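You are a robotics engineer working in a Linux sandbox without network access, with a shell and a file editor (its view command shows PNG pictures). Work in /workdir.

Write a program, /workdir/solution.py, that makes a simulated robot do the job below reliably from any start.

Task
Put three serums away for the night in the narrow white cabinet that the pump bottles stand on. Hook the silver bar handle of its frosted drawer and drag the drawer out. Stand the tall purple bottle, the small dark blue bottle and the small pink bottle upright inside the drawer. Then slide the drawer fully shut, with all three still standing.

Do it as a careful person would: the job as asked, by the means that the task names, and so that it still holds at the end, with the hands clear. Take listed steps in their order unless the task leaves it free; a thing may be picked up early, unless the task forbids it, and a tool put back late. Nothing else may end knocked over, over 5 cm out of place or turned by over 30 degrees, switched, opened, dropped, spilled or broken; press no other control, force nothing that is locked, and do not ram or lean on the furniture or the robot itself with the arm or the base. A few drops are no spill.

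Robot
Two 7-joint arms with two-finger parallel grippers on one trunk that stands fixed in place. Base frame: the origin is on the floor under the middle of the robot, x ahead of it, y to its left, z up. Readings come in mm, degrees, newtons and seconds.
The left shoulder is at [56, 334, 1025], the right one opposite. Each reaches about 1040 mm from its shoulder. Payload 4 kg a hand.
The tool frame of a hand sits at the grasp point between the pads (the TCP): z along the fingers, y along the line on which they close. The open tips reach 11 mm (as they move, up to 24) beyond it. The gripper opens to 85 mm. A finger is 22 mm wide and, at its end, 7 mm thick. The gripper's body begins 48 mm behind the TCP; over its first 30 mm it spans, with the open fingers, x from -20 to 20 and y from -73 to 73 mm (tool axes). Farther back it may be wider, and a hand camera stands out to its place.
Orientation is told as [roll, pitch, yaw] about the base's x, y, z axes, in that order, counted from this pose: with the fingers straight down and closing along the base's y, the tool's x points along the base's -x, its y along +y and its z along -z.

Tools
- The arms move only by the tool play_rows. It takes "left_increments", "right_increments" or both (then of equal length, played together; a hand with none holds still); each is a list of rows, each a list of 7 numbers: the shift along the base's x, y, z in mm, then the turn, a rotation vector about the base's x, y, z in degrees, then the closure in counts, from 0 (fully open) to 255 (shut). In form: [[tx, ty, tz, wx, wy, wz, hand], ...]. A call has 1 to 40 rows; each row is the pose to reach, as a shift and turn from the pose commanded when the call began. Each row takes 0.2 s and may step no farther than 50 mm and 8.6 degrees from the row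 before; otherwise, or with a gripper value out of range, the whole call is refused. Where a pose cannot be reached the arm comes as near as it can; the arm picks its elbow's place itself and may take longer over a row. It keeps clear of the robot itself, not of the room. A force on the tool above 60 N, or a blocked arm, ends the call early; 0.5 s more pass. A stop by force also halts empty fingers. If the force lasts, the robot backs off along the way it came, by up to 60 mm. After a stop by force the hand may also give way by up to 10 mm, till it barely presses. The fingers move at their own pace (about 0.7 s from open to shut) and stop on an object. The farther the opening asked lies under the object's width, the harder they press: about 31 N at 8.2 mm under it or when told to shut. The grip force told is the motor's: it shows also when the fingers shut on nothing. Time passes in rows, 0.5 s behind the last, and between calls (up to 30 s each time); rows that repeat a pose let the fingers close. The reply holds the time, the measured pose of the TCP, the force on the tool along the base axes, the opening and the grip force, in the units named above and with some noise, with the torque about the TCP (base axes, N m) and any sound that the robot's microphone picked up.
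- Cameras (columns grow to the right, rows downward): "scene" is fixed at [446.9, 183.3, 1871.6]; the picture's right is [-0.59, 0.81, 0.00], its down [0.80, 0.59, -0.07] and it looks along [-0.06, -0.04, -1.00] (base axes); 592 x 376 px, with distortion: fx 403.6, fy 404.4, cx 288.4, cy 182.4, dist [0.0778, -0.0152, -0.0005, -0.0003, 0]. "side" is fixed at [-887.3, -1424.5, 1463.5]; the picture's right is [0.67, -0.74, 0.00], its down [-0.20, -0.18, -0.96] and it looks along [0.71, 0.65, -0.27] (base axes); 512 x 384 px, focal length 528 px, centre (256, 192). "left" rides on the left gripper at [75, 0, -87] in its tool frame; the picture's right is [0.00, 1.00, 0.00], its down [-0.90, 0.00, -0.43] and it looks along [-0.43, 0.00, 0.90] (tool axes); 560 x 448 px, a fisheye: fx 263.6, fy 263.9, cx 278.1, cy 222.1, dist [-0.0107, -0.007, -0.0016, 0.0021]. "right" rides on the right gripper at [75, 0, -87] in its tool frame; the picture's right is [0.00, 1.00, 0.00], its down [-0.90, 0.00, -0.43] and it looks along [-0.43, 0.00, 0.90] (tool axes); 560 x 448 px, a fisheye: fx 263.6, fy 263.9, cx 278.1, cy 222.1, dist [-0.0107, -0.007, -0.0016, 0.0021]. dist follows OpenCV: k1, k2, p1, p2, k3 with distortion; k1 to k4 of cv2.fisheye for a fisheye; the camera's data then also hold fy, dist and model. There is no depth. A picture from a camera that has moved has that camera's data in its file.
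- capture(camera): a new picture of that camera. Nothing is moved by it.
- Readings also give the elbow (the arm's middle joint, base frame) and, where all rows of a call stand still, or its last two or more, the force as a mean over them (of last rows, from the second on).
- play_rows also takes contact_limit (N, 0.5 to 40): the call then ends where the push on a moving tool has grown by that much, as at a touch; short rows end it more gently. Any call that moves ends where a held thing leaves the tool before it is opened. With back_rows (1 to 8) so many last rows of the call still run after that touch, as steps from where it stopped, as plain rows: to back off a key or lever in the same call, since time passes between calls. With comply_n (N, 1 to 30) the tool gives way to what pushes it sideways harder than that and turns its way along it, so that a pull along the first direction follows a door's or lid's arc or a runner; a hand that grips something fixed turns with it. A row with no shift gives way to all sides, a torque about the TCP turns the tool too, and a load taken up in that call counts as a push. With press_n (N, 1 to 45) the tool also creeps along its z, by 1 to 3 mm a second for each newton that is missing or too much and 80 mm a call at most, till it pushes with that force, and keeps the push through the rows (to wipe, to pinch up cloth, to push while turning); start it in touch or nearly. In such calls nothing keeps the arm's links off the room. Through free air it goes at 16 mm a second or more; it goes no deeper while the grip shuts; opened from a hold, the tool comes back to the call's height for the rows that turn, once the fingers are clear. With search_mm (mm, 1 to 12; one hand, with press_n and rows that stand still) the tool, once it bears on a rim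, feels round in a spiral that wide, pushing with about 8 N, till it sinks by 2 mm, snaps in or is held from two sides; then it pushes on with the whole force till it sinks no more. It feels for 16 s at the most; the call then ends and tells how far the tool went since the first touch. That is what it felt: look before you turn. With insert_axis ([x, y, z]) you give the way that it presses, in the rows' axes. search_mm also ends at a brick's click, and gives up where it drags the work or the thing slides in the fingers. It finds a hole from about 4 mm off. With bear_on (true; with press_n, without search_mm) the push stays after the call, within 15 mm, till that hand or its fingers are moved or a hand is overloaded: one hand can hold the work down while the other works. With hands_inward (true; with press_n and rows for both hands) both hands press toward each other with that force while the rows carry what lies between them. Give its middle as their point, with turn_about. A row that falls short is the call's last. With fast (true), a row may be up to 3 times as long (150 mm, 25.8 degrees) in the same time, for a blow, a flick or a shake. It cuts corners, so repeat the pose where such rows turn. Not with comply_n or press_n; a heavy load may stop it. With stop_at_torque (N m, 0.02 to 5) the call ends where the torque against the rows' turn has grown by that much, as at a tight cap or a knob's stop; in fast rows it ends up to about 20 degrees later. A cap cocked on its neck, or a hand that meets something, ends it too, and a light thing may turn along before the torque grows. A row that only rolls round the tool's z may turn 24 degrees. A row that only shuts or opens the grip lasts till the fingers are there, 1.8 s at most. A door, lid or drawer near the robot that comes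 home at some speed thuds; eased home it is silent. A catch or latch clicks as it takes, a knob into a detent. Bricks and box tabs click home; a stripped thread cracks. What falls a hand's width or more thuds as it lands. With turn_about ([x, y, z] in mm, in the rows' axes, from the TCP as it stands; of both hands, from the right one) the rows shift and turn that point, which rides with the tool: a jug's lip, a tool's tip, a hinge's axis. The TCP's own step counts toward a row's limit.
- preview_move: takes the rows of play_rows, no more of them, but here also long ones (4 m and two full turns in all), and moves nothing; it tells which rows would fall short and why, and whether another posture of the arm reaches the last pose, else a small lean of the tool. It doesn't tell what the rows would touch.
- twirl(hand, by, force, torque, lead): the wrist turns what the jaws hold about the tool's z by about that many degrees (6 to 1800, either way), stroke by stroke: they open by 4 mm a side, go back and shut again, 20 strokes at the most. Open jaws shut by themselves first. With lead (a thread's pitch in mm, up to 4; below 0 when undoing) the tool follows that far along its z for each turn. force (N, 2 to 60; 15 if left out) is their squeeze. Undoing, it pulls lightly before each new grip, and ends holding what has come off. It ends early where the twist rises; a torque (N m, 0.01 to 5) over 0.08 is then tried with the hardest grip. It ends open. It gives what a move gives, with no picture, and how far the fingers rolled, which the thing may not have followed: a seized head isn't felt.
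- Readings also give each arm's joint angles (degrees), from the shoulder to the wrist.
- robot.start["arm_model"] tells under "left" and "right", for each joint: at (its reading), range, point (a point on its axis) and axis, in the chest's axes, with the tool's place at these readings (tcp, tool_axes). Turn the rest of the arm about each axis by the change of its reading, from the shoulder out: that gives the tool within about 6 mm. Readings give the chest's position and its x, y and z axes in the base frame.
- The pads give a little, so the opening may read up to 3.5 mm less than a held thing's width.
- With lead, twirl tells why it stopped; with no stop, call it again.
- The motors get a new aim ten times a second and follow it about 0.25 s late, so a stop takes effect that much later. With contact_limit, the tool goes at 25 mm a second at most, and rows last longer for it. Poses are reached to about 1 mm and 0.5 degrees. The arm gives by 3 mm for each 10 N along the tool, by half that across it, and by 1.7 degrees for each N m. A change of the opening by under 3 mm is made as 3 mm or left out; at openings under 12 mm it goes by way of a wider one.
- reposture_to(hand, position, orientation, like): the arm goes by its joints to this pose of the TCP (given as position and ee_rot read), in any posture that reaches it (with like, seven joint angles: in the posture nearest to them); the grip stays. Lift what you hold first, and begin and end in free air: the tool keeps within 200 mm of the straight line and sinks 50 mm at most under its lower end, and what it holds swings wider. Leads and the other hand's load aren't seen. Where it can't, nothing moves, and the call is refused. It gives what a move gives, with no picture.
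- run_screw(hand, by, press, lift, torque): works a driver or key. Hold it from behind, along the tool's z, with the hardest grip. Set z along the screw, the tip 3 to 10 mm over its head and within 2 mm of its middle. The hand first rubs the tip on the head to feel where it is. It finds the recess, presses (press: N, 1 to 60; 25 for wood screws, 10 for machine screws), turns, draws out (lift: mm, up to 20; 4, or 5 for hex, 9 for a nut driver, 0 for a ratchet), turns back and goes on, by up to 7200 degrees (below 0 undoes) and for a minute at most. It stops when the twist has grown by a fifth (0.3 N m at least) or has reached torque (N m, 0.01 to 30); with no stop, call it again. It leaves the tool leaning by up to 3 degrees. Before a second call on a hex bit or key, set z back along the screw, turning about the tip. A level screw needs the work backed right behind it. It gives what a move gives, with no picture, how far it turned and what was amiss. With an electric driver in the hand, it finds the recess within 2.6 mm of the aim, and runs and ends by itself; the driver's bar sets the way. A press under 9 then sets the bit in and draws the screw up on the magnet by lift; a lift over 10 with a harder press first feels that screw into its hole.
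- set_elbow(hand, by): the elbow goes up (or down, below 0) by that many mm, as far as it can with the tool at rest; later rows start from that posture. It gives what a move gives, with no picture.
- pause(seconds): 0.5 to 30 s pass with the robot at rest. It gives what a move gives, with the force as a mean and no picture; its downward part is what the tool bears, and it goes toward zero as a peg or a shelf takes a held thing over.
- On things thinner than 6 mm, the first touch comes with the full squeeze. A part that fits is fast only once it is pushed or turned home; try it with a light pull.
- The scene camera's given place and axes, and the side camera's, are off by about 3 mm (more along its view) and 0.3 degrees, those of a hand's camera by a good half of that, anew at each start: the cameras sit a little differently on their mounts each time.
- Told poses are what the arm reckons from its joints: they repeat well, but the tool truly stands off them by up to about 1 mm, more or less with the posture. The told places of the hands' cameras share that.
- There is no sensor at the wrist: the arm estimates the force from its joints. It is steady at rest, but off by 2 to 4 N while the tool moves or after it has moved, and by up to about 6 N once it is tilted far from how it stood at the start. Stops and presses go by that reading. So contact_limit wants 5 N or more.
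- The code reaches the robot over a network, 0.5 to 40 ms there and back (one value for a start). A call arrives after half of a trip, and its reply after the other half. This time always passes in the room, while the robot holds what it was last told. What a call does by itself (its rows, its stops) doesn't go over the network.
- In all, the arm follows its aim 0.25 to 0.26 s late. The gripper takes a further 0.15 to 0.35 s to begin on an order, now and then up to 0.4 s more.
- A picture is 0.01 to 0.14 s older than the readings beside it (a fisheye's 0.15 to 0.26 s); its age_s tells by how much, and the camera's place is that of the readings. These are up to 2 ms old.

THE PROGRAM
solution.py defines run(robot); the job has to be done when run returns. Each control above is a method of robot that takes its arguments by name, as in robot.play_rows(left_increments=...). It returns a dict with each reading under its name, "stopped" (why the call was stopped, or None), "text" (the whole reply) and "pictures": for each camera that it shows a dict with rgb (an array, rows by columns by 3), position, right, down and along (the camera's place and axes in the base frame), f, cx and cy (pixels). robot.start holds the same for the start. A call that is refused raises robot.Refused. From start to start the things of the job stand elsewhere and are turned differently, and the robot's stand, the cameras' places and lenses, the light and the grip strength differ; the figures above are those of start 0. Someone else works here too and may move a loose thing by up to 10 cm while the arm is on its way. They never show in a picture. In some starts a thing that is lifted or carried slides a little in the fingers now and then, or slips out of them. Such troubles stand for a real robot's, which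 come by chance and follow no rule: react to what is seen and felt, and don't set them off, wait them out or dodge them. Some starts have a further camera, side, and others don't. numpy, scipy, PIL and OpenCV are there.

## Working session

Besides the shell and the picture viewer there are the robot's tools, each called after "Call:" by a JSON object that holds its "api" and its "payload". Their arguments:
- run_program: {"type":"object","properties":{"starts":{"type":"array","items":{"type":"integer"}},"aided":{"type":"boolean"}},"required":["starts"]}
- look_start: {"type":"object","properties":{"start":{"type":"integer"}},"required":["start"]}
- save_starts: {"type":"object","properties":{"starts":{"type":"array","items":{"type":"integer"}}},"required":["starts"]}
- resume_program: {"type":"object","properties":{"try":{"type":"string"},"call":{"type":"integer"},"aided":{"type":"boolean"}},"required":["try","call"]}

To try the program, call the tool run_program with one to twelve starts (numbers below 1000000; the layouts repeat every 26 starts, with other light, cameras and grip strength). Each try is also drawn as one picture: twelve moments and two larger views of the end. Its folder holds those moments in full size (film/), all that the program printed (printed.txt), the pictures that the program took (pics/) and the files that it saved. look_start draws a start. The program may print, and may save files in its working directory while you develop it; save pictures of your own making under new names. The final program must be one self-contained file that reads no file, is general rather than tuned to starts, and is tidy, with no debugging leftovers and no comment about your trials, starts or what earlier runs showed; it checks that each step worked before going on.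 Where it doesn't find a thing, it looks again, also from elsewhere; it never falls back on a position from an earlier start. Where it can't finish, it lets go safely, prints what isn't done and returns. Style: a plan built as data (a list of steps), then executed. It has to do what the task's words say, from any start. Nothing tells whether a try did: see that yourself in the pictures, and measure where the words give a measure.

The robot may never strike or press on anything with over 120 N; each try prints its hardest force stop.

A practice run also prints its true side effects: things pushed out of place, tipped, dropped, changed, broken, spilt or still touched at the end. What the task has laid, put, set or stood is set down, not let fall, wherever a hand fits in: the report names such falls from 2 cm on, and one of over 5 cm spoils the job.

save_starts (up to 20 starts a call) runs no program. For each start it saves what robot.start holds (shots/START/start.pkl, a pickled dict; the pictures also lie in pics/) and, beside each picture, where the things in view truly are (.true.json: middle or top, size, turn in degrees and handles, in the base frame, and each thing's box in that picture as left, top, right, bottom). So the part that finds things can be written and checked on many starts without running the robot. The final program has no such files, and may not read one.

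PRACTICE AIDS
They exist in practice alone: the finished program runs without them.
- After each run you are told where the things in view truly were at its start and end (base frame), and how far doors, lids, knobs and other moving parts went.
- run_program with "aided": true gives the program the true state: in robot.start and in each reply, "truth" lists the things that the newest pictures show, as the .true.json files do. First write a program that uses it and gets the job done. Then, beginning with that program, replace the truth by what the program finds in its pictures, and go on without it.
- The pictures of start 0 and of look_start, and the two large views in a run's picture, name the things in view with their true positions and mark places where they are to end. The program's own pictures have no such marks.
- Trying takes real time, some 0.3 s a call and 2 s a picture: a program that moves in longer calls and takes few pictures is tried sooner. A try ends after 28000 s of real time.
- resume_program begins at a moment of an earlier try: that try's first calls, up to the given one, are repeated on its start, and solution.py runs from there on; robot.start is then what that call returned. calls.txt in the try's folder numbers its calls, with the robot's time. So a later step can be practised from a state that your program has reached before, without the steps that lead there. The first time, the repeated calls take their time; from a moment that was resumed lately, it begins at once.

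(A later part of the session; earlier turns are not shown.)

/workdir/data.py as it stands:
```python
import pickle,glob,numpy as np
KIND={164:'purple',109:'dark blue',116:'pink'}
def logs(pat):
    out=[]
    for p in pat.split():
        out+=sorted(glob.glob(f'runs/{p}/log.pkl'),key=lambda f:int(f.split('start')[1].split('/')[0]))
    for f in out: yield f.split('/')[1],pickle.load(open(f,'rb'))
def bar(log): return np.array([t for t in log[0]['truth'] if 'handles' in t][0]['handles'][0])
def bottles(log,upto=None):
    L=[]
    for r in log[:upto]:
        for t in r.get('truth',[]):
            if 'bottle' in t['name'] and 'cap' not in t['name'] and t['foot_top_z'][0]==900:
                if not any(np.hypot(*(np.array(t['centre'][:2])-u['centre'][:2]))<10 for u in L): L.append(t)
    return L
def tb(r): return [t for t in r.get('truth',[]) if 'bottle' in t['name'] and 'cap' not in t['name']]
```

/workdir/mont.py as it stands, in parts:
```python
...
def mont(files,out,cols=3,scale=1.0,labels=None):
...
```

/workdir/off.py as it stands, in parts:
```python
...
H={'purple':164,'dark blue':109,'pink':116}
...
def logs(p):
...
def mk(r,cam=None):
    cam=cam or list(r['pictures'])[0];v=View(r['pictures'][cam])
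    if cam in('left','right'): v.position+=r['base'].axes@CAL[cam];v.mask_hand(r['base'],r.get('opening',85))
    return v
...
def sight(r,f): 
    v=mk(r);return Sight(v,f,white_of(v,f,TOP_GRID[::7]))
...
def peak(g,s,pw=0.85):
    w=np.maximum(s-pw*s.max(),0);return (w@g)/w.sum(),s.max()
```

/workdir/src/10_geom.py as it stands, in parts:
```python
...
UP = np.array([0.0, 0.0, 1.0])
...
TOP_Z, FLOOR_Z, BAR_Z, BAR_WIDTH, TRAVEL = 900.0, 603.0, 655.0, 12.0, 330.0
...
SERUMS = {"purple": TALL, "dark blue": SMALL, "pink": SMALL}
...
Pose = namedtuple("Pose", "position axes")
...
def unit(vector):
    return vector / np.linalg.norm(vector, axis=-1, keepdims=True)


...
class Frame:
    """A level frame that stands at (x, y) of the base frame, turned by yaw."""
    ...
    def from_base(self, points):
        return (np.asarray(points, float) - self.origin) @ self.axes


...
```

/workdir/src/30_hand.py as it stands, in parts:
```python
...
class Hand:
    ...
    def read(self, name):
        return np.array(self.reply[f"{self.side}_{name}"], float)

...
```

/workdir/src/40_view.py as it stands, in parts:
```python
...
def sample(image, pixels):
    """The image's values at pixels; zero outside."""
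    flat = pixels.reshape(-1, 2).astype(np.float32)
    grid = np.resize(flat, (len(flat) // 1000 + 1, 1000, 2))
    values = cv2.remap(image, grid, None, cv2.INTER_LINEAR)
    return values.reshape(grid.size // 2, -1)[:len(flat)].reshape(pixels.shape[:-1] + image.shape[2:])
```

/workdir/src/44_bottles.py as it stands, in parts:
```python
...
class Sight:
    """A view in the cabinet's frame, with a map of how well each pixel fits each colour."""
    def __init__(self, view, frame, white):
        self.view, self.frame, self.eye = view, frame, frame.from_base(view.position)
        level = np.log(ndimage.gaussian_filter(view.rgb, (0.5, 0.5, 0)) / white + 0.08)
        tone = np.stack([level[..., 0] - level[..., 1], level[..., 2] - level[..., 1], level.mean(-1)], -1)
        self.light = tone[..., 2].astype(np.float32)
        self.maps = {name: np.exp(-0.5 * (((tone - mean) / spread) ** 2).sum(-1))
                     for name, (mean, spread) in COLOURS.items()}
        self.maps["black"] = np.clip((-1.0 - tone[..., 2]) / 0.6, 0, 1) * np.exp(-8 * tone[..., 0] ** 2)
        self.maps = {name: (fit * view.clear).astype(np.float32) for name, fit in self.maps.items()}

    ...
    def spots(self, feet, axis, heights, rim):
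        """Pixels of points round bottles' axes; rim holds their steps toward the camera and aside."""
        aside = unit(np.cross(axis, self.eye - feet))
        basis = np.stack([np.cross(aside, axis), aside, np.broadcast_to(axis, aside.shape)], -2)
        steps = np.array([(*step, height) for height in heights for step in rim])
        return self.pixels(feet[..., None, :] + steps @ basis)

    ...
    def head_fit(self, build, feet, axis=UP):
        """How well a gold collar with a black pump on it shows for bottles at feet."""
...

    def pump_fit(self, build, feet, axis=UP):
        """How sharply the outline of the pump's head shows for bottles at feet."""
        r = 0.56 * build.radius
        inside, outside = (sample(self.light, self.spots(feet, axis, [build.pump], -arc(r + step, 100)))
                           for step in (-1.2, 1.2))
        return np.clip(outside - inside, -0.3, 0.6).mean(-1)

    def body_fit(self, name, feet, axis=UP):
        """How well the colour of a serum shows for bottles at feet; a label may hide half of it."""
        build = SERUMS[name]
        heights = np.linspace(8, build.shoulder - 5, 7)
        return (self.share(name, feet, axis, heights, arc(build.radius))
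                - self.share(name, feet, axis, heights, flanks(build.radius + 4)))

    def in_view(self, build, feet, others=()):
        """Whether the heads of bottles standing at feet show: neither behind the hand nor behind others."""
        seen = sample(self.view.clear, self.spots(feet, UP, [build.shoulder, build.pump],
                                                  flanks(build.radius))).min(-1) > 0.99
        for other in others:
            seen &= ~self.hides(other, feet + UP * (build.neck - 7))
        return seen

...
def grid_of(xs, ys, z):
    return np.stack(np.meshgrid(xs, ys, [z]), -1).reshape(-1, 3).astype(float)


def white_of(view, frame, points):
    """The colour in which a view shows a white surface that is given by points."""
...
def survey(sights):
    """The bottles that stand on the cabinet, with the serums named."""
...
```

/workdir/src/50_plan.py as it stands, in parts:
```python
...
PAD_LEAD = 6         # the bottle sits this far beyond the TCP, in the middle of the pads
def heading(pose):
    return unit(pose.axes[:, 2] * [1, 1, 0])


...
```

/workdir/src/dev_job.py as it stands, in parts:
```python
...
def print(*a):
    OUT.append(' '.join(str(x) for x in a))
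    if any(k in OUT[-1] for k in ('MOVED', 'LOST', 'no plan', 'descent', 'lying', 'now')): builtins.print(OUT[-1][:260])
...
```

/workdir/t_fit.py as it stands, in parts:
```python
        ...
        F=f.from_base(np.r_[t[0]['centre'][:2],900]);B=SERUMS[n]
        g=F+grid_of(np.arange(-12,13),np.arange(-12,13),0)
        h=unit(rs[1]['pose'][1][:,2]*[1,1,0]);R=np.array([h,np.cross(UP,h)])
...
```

```bash
cd /workdir; cat > t_hand.py <<'E'
from off import *
import collections,sys
E=collections.defaultdict(list);bad=[]
def rim(s,L,g,h,r,step,clip):
    d=sample(L,s.spots(g,UP,[h],-arc(r+step,160)[:]))-sample(L,s.spots(g,UP,[h],-arc(r-step,160)))
    return np.clip(d,-clip,clip).mean(-1)/clip
def arc(radius, span=60):
    angles = np.radians(np.linspace(-SP, SP, 25) if span>100 else np.linspace(-60,60,5))
    return np.c_[radius * np.cos(angles), radius * np.sin(angles)]
SP=float(sys.argv[1]);ST=float(sys.argv[2]);WP=float(sys.argv[3]);CL=float(sys.argv[4])
for name,log in logs('011_start* 012_start* 013_start*'):
    f=Frame(*bar(log)[:2],45);white=None
    for r in log:
        k,_,n=r['tag'].partition(' ')
        if k[:5] not in('gripp','carry') or 'left' not in r['pictures']: continue
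        t=[t for t in tb(r) if t['size'][2]==H[n]]
        if not t or t[0]['tilt']>10: continue
        B=SERUMS[n];P=Pose(*r['pose']);h=heading(P);v=mk(r)
        s=Sight.__new__(Sight);s.view,s.frame,s.eye=v,f,f.from_base(v.position)
        L=ndimage.gaussian_filter(np.log(v.rgb[...,0]+6),.7).astype(np.float32)
        F=f.from_base(t[0]['centre'])-UP*H[n]/2
        F0=P.position+PAD_LEAD*P.axes[:,2]-UP*(B.shoulder+1)
        d=np.stack(np.meshgrid(np.arange(-6,6.1,.5),np.arange(-8,56,1.5),[-1,-.5,0,.5,1]),-1).reshape(-1,3);g=F0+d@np.array([h,-UP,np.cross(UP,h)])
        sc=rim(s,L,g,B.height,B.radius-.7,ST,CL)+WP*rim(s,L,g,B.pump,.535*B.radius,ST,CL)
        e,m=d[sc.argmax()],sc.max();tr=np.array([(F-F0)@h,(F0-F)[2],0])
        E[k,n].append([*(e-tr),m])
        if abs(e-tr)[1]>8: print(name,r['tag'],'true',tr,'est',e,'%.2f'%m,t[0]['tilt'],r['opening'])
        if abs(e-tr)[1]>8: bad.append(r['pictures']['left']['rgb'][150:390,160:400,::-1].copy())
for k in sorted(E):
    e=np.array(E[k]);print(k,len(e),'mean',e.mean(0)[:3],'sd',e.std(0)[:3],'max',np.abs(e).max(0)[:3],'score %.2f min %.2f'%(e[:,3].mean(),e[:,3].min()))
if bad: mont([np.clip(255*(i/255)**0.6,0,255).astype(np.uint8) for i in bad[:18]],'tmp/m.png',6,1.2)
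E
python t_hand.py 110 0.5 0.7 0.25 > tmp/o.txt; wc -l tmp/o.txt; grep -v "^(" tmp/o.txt | head -30; grep "^(" tmp/o.txt
```

```text
61 tmp/o.txt
011_start0 carry2 purple true [0.4 3.8 0. ] est [-5.5 40.  -0.5] 0.59 2 34.9
011_start0 carry2 pink true [-0.5  8.2  0. ] est [-3. 22.  0.] 0.63 0 29.2
011_start1 carry2 purple true [-0.8  1.7  0. ] est [-2. 40.  1.] 0.56 0 35.2
012_start2 carry3 purple true [1.  0.5 0. ] est [-2.   8.5 -1. ] 0.48 0 35.6
012_start2 carry2 pink true [-0.5  8.5  0. ] est [-6.  -6.5 -0.5] 0.54 0 29.5
012_start2 carry3 pink true [-0.9  8.4  0. ] est [ 1.5 -5.  -1. ] 0.55 0 29.5
012_start3 carry2 dark blue true [-0.1  1.2  0. ] est [-4.  22.   0.5] 0.94 1 29.6
012_start3 carry2 pink true [1.2 8.7 0. ] est [ 4.  -6.5  0.5] 0.63 0 29.6
012_start4 carry2 pink true [1.1 7.5 0. ] est [-5.5 55.  -0.5] 0.54 1 29.6
012_start4 carry3 pink true [0.7 7.1 0. ] est [ 0.5 -8.   1. ] 0.64 0 29.6
012_start5 carry2 pink true [-0.1  7.3  0. ] est [-5.5 23.5 -1. ] 0.58 0 29.6
012_start5 carry3 pink true [0.1 7.7 0. ] est [-6.  -6.5  0.5] 0.64 0 29.6
012_start6 carry3 purple true [0.9 0.4 0. ] est [-2.  35.5  0. ] 0.51 1 35.3
012_start6 carry2 pink true [1.1 8.1 0. ] est [-1.5 25.   0. ] 0.73 0 29.5
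012_start6 carry3 pink true [0.2 7.7 0. ] est [-5.  20.5  0.5] 0.76 0 29.5
012_start7 carry2 purple true [-0.9  4.8  0. ] est [-4.5 41.5  0.5] 0.71 0 35.6
012_start7 carry2 pink true [-0.8  9.1  0. ] est [-6. 22.  0.] 0.69 0 29.2
012_start8 carry3 purple true [0.5 0.6 0. ] est [-0.5 37.   0.5] 0.89 1 35.5
012_start8 carry2 pink true [0.5 8.9 0. ] est [-2.5 23.5  1. ] 0.60 0 29.5
012_start10 carry2 pink true [0.1 8.5 0. ] est [-3. 25.  1.] 0.64 0 29.3
012_start11 carry2 purple true [0.7 0.6 0. ] est [-3.  38.5  1. ] 0.58 0 35.6
012_start11 carry2 pink true [0.1 6.8 0. ] est [-5. 22.  1.] 0.60 0 29.6
012_start11 carry3 pink true [0.8 7.7 0. ] est [ 5.5 -0.5  0.5] 0.64 0 29.6
012_start14 carry2 pink true [0.  7.8 0. ] est [-5.  23.5 -1. ] 0.63 0 29.6
012_start15 carry2 purple true [-0.9  1.7  0. ] est [-4.  43.  -0.5] 0.70 1 35.6
012_start15 carry2 dark blue true [ 0.5 38.7  0. ] est [-5.  23.5  0.5] 0.94 1 28.3
012_start15 carry2 pink true [1.2 6.8 0. ] est [-6.  22.  -0.5] 0.73 0 29.2
013_start12 carry3 dark blue true [0.5 1.5 0. ] est [-5.5 -6.5  1. ] 0.62 0 29.1
013_start13 carry3 purple true [-0.5  1.   0. ] est [ 5.5 38.5  0. ] 0.69 0 34.8
013_start16 carry3 purple true [1.7 1.3 0. ] est [-1.5 35.5 -0.5] 0.70 0 34.3
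('carry0', 'dark blue') 27 mean [-0.9 -1.3  0.1] sd [1.4 1.1 0.4] max [5.5 3.5 1. ] score 1.57 min 1.43
('carry0', 'pink') 22 mean [-0.7 -1.2  0.2] sd [1.  1.2 0.4] max [3.6 3.4 1. ] score 1.57 min 1.33
('carry0', 'purple') 26 mean [-0.8 -0.1  0. ] sd [1.  1.  0.4] max [4.1 2.2 1. ] score 1.48 min 1.29
('carry1', 'dark blue') 25 mean [-0.8 -1.2  0.2] sd [1.1 1.8 0.4] max [3.5 7.7 1. ] score 1.54 min 1.16
('carry1', 'pink') 22 mean [-0.8 -1.2  0.2] sd [0.8 1.2 0.4] max [2.6 2.9 1. ] score 1.52 min 1.20
('carry1', 'purple') 25 mean [-1.5 -0.4 -0.1] sd [0.8 1.1 0.5] max [3.2 2.6 1. ] score 1.42 min 1.09
('carry2', 'dark blue') 25 mean [-1.  -1.7  0.2] sd [2.4 6.4 0.7] max [ 5.5 20.8  1. ] score 0.92 min 0.58
('carry2', 'pink') 22 mean [-2.6  9.   0.2] sd [ 3.1 13.8  0.8] max [ 7.2 47.5  1. ] score 0.63 min 0.54
('carry2', 'purple') 25 mean [-1.7  8.2  0.3] sd [ 2.  16.8  0.6] max [ 5.9 41.3  1. ] score 0.84 min 0.56
('carry3', 'dark blue') 25 mean [-0.9 -2.   0.2] sd [2.  2.  0.5] max [6. 8. 1.] score 1.23 min 0.49
('carry3', 'pink') 22 mean [ 0.1 -4.5  0.2] sd [3.7 8.5 0.8] max [ 6.4 18.6  1. ] score 0.75 min 0.52
('carry3', 'purple') 25 mean [-0.3 11.2 -0. ] sd [ 3.  15.9  0.6] max [ 6.  38.9  1. ] score 0.65 min 0.43
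('gripped', 'dark blue') 27 mean [-1.2 -1.   0.1] sd [0.8 1.  0.4] max [3.3 4.1 1. ] score 1.58 min 1.23
('gripped', 'pink') 22 mean [-0.8 -1.3  0.1] sd [1.  1.2 0.3] max [3.3 3.1 0.5] score 1.56 min 1.33
('gripped', 'purple') 26 mean [-1.1 -0.5  0.1] sd [1.  1.  0.5] max [3.3 2.8 1. ] score 1.51 min 1.13
```

```bash
cd /workdir; python - <<'E'
s=open('src/44_bottles.py').read()
a=s.index("    def pump_fit");b=s.index("    def body_fit")
s=s[:a]+'''    def rim_fit(self, build, feet, axis=UP):
        """How well the dark rims of the cap's and the pump's tops show for bottles at feet."""
        step = max(0.5, 1.4 * np.linalg.norm(feet.mean(0) + build.height * axis - self.eye) / self.view.focal[0])
        fits = []
        for height, radius in ((build.height, build.radius - 0.7), (build.pump, 0.535 * build.radius)):
            inside, outside = (sample(self.light, self.spots(feet, axis, [height], -arc(r, 110, 25)))
                               for r in (radius - step, radius + step))
            fits.append(np.clip(4 * (outside - inside), -1, 1).mean(-1))
        return 0.55 * fits[0] + 0.45 * fits[1]

'''+s[b:]
s=s.replace("def arc(radius, span=60):\n    angles = np.radians(np.linspace(-span, span, span // 12))","def arc(radius, span=60, count=5):\n    angles = np.radians(np.linspace(-span, span, count))")
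s=s.replace("self.light = tone[..., 2].astype(np.float32)","self.light = ndimage.gaussian_filter(np.log(view.rgb[..., 0] + 6), 0.7)")
open('src/44_bottles.py','w').write(s)
E
sed -i 's/pump_fit/rim_fit/; s/np.arange(-12,13),np.arange(-12,13)/np.arange(-12,13,.75),np.arange(-12,13,.75)/' t_fit.py; python t_fit.py | grep -E "all|pump"
cat > t_chk.py <<'E'
from off import *
import collections
E=collections.defaultdict(list);ims=[]
for name,log in logs('011_start* 012_start* 013_start*'):
    f=Frame(*bar(log)[:2],45);pos={}
    for r in log:
        for t in tb(r):
            if t['size'][2] in KIND: pos[KIND[t['size'][2]]]=t
        k,_,last=r['tag'].partition(' ')
        if k!='check' or 'left' not in r['pictures']: continue
        v=mk(r);s=Sight(v,f,white_of(v,f,grid_of(np.arange(55,230,6)-320,np.arange(-120,120,6),FLOOR_Z)))
        for n,t in pos.items():
            if abs(t['foot_top_z'][0]-603)>2 or t['tilt']>2: continue
            B=SERUMS[n];F=f.from_base(np.r_[t['centre'][:2],603]);g=F+grid_of(np.arange(-15,16),np.arange(-15,16),0)
            hd,rm,bd=s.head_fit(B,g),s.rim_fit(B,g),s.body_fit(n,g);p,m=peak(g,hd+rm+bd,.9);i=(hd+rm+bd).argmax()
            g2=g+[0,110,0];null=(s.head_fit(B,g2)+s.rim_fit(B,g2)+s.body_fit(n,g2)).max()
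            E[n,n==last].append([*(p-F)[:2],hd[i],rm[i],bd[i],m,null,s.in_view(B,F[None])[0]])
        if last=='pink' and len(ims)<8: ims.append(r['pictures']['left']['rgb'][:,:,::-1].copy())
np.set_printoptions(precision=2)
for k in sorted(E):
    e=np.array(E[k]);print(k,len(e),'\n  mean',e.mean(0),'\n  min',e.min(0),'\n  max',e.max(0))
mont(ims,'tmp/m.png',4,.8)
E
python t_chk.py
```

```text
('all0', 'dark blue') 25 mean [0.4 0.4] sd [1. 1.] max [2.5 2.7] score 1.69 min 1.52
('all0', 'pink') 22 mean [0.6 0.3] sd [1.1 0.8] max [2.8 2.7] score 2.00 min 1.51
('all0', 'purple') 26 mean [0.3 0.7] sd [1.5 0.9] max [4.2 2.5] score 1.78 min 1.43
('all01', 'dark blue') 25 mean [0.6 0.4] sd [0.9 0.8] max [2.7 2.8] score 2.90 min 2.63
('all01', 'pink') 22 mean [0.8 0.4] sd [0.9 0.9] max [2.7 3.1] score 3.32 min 2.60
('all01', 'purple') 26 mean [0.6 0.5] sd [1.1 0.9] max [3.2 2.4] score 3.00 min 2.46
('all1', 'dark blue') 25 mean [0.8 0.4] sd [0.8 0.8] max [3.  2.9] score 1.27 min 1.19
('all1', 'pink') 22 mean [1.  0.4] sd [0.8 1.1] max [2.7 3.4] score 1.37 min 1.07
('all1', 'purple') 26 mean [0.7 0.5] sd [1.  0.9] max [2.7 2.5] score 1.28 min 1.09
('pump0', 'dark blue') 25 mean [0.1 0.4] sd [1.1 1. ] max [2.8 2.6] score 0.92 min 0.86
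('pump0', 'pink') 22 mean [0.2 0.3] sd [1.2 0.8] max [2.5 2.6] score 0.96 min 0.85
('pump0', 'purple') 26 mean [-0.2  0.7] sd [1.6 0.9] max [4.9 2.4] score 0.92 min 0.80
('pump1', 'dark blue') 25 mean [0.4 0.3] sd [0.8 0.8] max [2.7 2.7] score 0.99 min 0.94
('pump1', 'pink') 22 mean [0.7 0.3] sd [0.8 1. ] max [2.3 3.2] score 0.98 min 0.85
('pump1', 'purple') 26 mean [0.3 0.4] sd [1.  0.9] max [3.2 2.2] score 0.99 min 0.92
('pump2', 'dark blue') 25 mean [-0.1  0.2] sd [1.1 0.9] max [3.2 1.9] score 0.84 min 0.74
('pump2', 'pink') 22 mean [0.2 0.1] sd [0.9 0.9] max [2.  1.9] score 0.81 min 0.61
('pump2', 'purple') 26 mean [-0.6  0.2] sd [1.4 0.8] max [6.  2.5] score 0.84 min 0.69
('dark blue', False) 23 
  mean [ 0.83 -0.85  0.26  0.91  0.06  1.23  0.36  0.52] 
  min [-1.26 -4.54  0.    0.5  -0.    0.5   0.    0.  ] 
  max [5.31 3.61 0.63 1.   0.22 1.84 0.6  1.  ]
('dark blue', True) 24 
  mean [ 1.42 -0.24  0.37  0.89  0.11  1.37  0.08  1.  ] 
  min [-1.54 -3.94  0.    0.43  0.02  0.5  -0.    1.  ] 
  max [10.47  3.2   0.65  1.    0.2   1.84  0.38  1.  ]
('pink', False) 2 
  mean [0.05 0.38 0.53 1.   0.34 1.87 0.17 1.  ] 
  min [-0.59 -0.92  0.51  1.    0.33  1.85  0.    1.  ] 
  max [0.68 1.69 0.55 1.   0.35 1.88 0.33 1.  ]
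('pink', True) 22 
  mean [ 3.77 -0.53  0.26  0.57  0.19  1.02  0.07  1.  ] 
  min [-1.64 -5.64  0.    0.4  -0.03  0.54  0.    1.  ] 
  max [13.42 13.83  0.56  1.    0.46  2.01  0.33  1.  ]
('purple', False) 42 
  mean [-0.94  0.58  0.38  0.45  0.07  0.9   0.42  0.98] 
  min [-14.07 -11.46   0.06   0.15  -0.     0.53   0.2    0.  ] 
  max [14.36  9.82  0.68  0.93  0.22  1.42  0.6   1.  ]
('purple', True) 25 
  mean [ 0.39 -0.91  0.38  0.5   0.31  1.19  0.2   0.96] 
  min [-10.69  -4.18   0.11   0.3   -0.01   0.71   0.03   0.  ] 
  max [3.68 4.7  0.7  0.76 0.58 1.68 0.47 1.  ]
```

View /workdir/tmp/m.png

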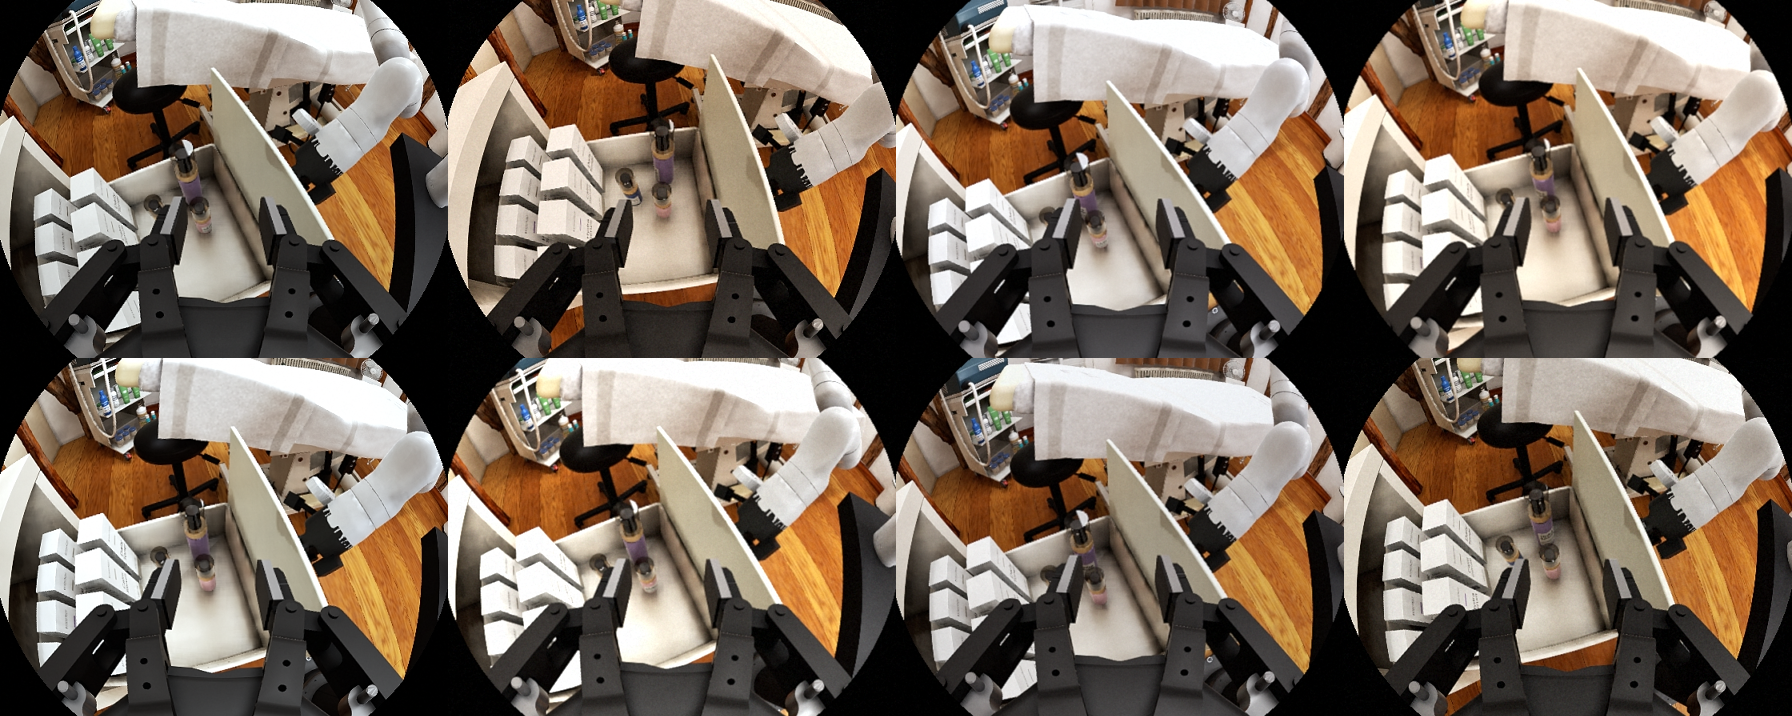

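```bash
cd /workdir; cat > t_chk.py <<'E'
from off import *
import collections
E=collections.defaultdict(list);ims=[]
for name,log in logs('011_start* 012_start* 013_start*'):
    f=Frame(*bar(log)[:2],45);pos={}
    for r in log:
        for t in tb(r):
            if t['size'][2] in KIND: pos[KIND[t['size'][2]]]=t
        k,_,last=r['tag'].partition(' ')
        if k not in('check','up') or 'left' not in r['pictures']: continue
        v=mk(r);s=Sight(v,f,white_of(v,f,grid_of(np.arange(70,200,4)-320,np.arange(-120,-10,4),FLOOR_Z)))
        for n,t in pos.items():
            if abs(t['foot_top_z'][0]-603)>2 or t['tilt']>2 or (k=='up' and n!=last): continue
            B=SERUMS[n];F=f.from_base(np.r_[t['centre'][:2],603]);g=F+grid_of(np.arange(-9,10),np.arange(-9,10),0)
            hd,rm,bd=s.head_fit(B,g),s.rim_fit(B,g),s.body_fit(n,g);p,m=peak(g,hd+rm+bd,.9);i=(hd+rm+bd).argmax()
            g2=g+[0,50 if n!='purple' else 130,0];null=(s.head_fit(B,g2)+s.rim_fit(B,g2)+s.body_fit(n,g2)).max()
            if s.in_view(B,F[None])[0] or k=='up': E[k,n,n==last].append([*(p-F)[:2],hd[i],rm[i],bd[i],m,null])
            if k=='up' and m<.8: ims.append(r['pictures']['left']['rgb'][150:400,150:400,::-1].copy())
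np.set_printoptions(precision=2)
for k in sorted(E):
    e=np.array(E[k]);print(k,len(e),'\n  mean',e.mean(0),'min',e.min(0),'max',e.max(0))
if ims: mont(ims[:12],'tmp/m.png',6,1)
print(len(ims))
E
python t_chk.py
```

```text
('check', 'dark blue', False) 12 
  mean [0.76 0.04 0.41 0.9  0.15 1.47 0.55] min [-1.33 -4.12  0.05  0.52  0.    0.69  0.41] max [4.74 3.42 0.59 1.   0.28 1.8  0.86]
('check', 'dark blue', True) 24 
  mean [ 1.21 -0.22  0.32  0.88  0.14  1.34  0.39] min [-1.57 -3.86  0.03  0.21  0.04  0.52  0.24] max [5.82 2.69 0.61 1.   0.28 1.83 0.62]
('check', 'pink', False) 2 
  mean [0.06 0.39 0.49 0.99 0.48 1.96 0.11] min [-0.62 -0.88  0.38  0.99  0.46  1.84  0.11] max [0.73 1.67 0.6  1.   0.49 2.08 0.11]
('check', 'pink', True) 22 
  mean [ 2.05 -0.98  0.15  0.53  0.32  1.    0.36] min [-1.57 -8.94  0.   -0.07 -0.04  0.39  0.08] max [8.84 4.92 0.53 1.   0.65 2.01 0.5 ]
('check', 'purple', False) 41 
  mean [0.16 0.51 0.38 0.42 0.15 0.94 0.17] min [-5.87 -7.05  0.06  0.09 -0.03  0.47  0.1 ] max [5.97 6.44 0.69 0.94 0.38 1.57 0.31]
('check', 'purple', True) 24 
  mean [ 0.99 -1.35  0.37  0.48  0.34  1.2   0.03] min [-1.22 -4.57  0.1   0.14  0.2   0.73 -0.03] max [4.14 1.26 0.7  0.64 0.5  1.57 0.14]
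('up', 'dark blue', True) 13 
  mean [ 0.58 -0.64  0.08  0.95  0.01  1.04  0.18] min [-0.53 -2.55  0.    0.56  0.    0.59  0.11] max [2.51 0.48 0.14 1.   0.05 1.1  0.29]
('up', 'pink', True) 13 
  mean [ 1.57 -2.12  0.02  0.62  0.31  0.95  0.17] min [-2.01 -8.43  0.    0.31  0.09  0.62  0.11] max [7.84 0.89 0.07 1.   0.46 1.33 0.33]
('up', 'purple', True) 14 
  mean [ 1.25 -2.24  0.03  0.48  0.08  0.59  0.01] min [-4.42 -4.65  0.    0.36 -0.    0.39  0.  ] max [7.73 2.98 0.11 0.85 0.23 0.86 0.06]
18
```

```bash
cd /workdir; cat > t_still.py <<'E'
from off import *
import collections
E=collections.defaultdict(list);rng=np.random.default_rng(0)
for name,log in logs('011_start* 012_start*'):
    f=Frame(*bar(log)[:2],45)
    B=survey([sight(r,f) for r in log[:8] if r['tag'] in('home','L2','R1','R2') and 'scene' not in r['pictures']])
    for r in log:
        k,_,n=r['tag'].partition(' ')
        if k=='gripped': B=[b for b in B if b.name!=n]
        if k not in('look','hover') or 'left' not in r['pictures']: continue
        s=sight(r,f);T=[b for b in B if b.name==n][0];off=grid_of(np.arange(-8,9),np.arange(-8,9),0)
        for b in B:
            if np.linalg.norm(b.foot-T.foot)>170: continue
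            for null in (0,1,1):
                F=b.foot+(unit(rng.normal(size=3)*[1,1,0])*rng.uniform(20,60) if null else 0)
                if null and min(np.linalg.norm(o.foot-F) for o in B)<20: continue
                if s.in_view(b.build,F[None],[o for o in B if o is not b])[0]:
                    hd=s.head_fit(b.build,F+off);rm=s.rim_fit(b.build,F+off)
                    E[k,b is T,null].append([hd.max(),rm.max(),(hd+rm).max()])
                    if not null and (hd+rm).max()<.75: print(name,r['tag'],b.foot,b.build,E[k,b is T,null][-1])
np.set_printoptions(precision=2)
for k in sorted(E):
    e=np.array(E[k]);print(k,len(e),np.percentile(e,[0,2,10,50,90,100],axis=0).T.round(2).tolist())
E
python t_still.py
```

```text
012_start9 hover dark blue [  45. -108.  900.] Build(radius=15.0, height=116) [np.float32(0.5465226), np.float32(0.1557583), np.float32(0.50990516)]
('hover', False, 0) 96 [[0.23, 0.49, 0.57, 0.71, 0.79, 0.84], [0.16, 0.48, 0.68, 0.93, 1.0, 1.0], [0.51, 0.97, 1.3, 1.59, 1.75, 1.84]]
('hover', False, 1) 166 [[0.0, 0.0, 0.0, 0.03, 0.18, 0.39], [-0.08, -0.03, 0.01, 0.21, 0.47, 0.81], [-0.08, -0.03, 0.01, 0.23, 0.54, 0.81]]
('hover', True, 0) 41 [[0.25, 0.29, 0.37, 0.47, 0.52, 0.55], [0.91, 0.92, 0.96, 1.0, 1.0, 1.0], [1.05, 1.08, 1.14, 1.25, 1.34, 1.46]]
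('hover', True, 1) 14 [[0.0, 0.0, 0.0, 0.0, 0.12, 0.15], [-0.01, -0.0, 0.0, 0.06, 0.15, 0.39], [-0.01, -0.0, 0.0, 0.1, 0.19, 0.39]]
('look', False, 0) 122 [[0.37, 0.54, 0.62, 0.72, 0.78, 0.85], [0.54, 0.56, 0.69, 0.9, 0.99, 1.0], [1.05, 1.1, 1.28, 1.57, 1.72, 1.8]]
('look', False, 1) 212 [[0.0, 0.0, 0.0, 0.02, 0.2, 0.45], [-0.08, -0.02, 0.02, 0.23, 0.53, 0.98], [-0.08, -0.02, 0.03, 0.24, 0.58, 1.23]]
('look', True, 0) 41 [[0.41, 0.47, 0.55, 0.62, 0.71, 0.76], [0.82, 0.83, 0.85, 0.92, 1.0, 1.0], [1.14, 1.19, 1.41, 1.49, 1.65, 1.73]]
('look', True, 1) 71 [[0.0, 0.0, 0.0, 0.0, 0.1, 0.33], [0.0, 0.0, 0.02, 0.12, 0.47, 0.65], [0.0, 0.0, 0.02, 0.14, 0.49, 0.65]]
```

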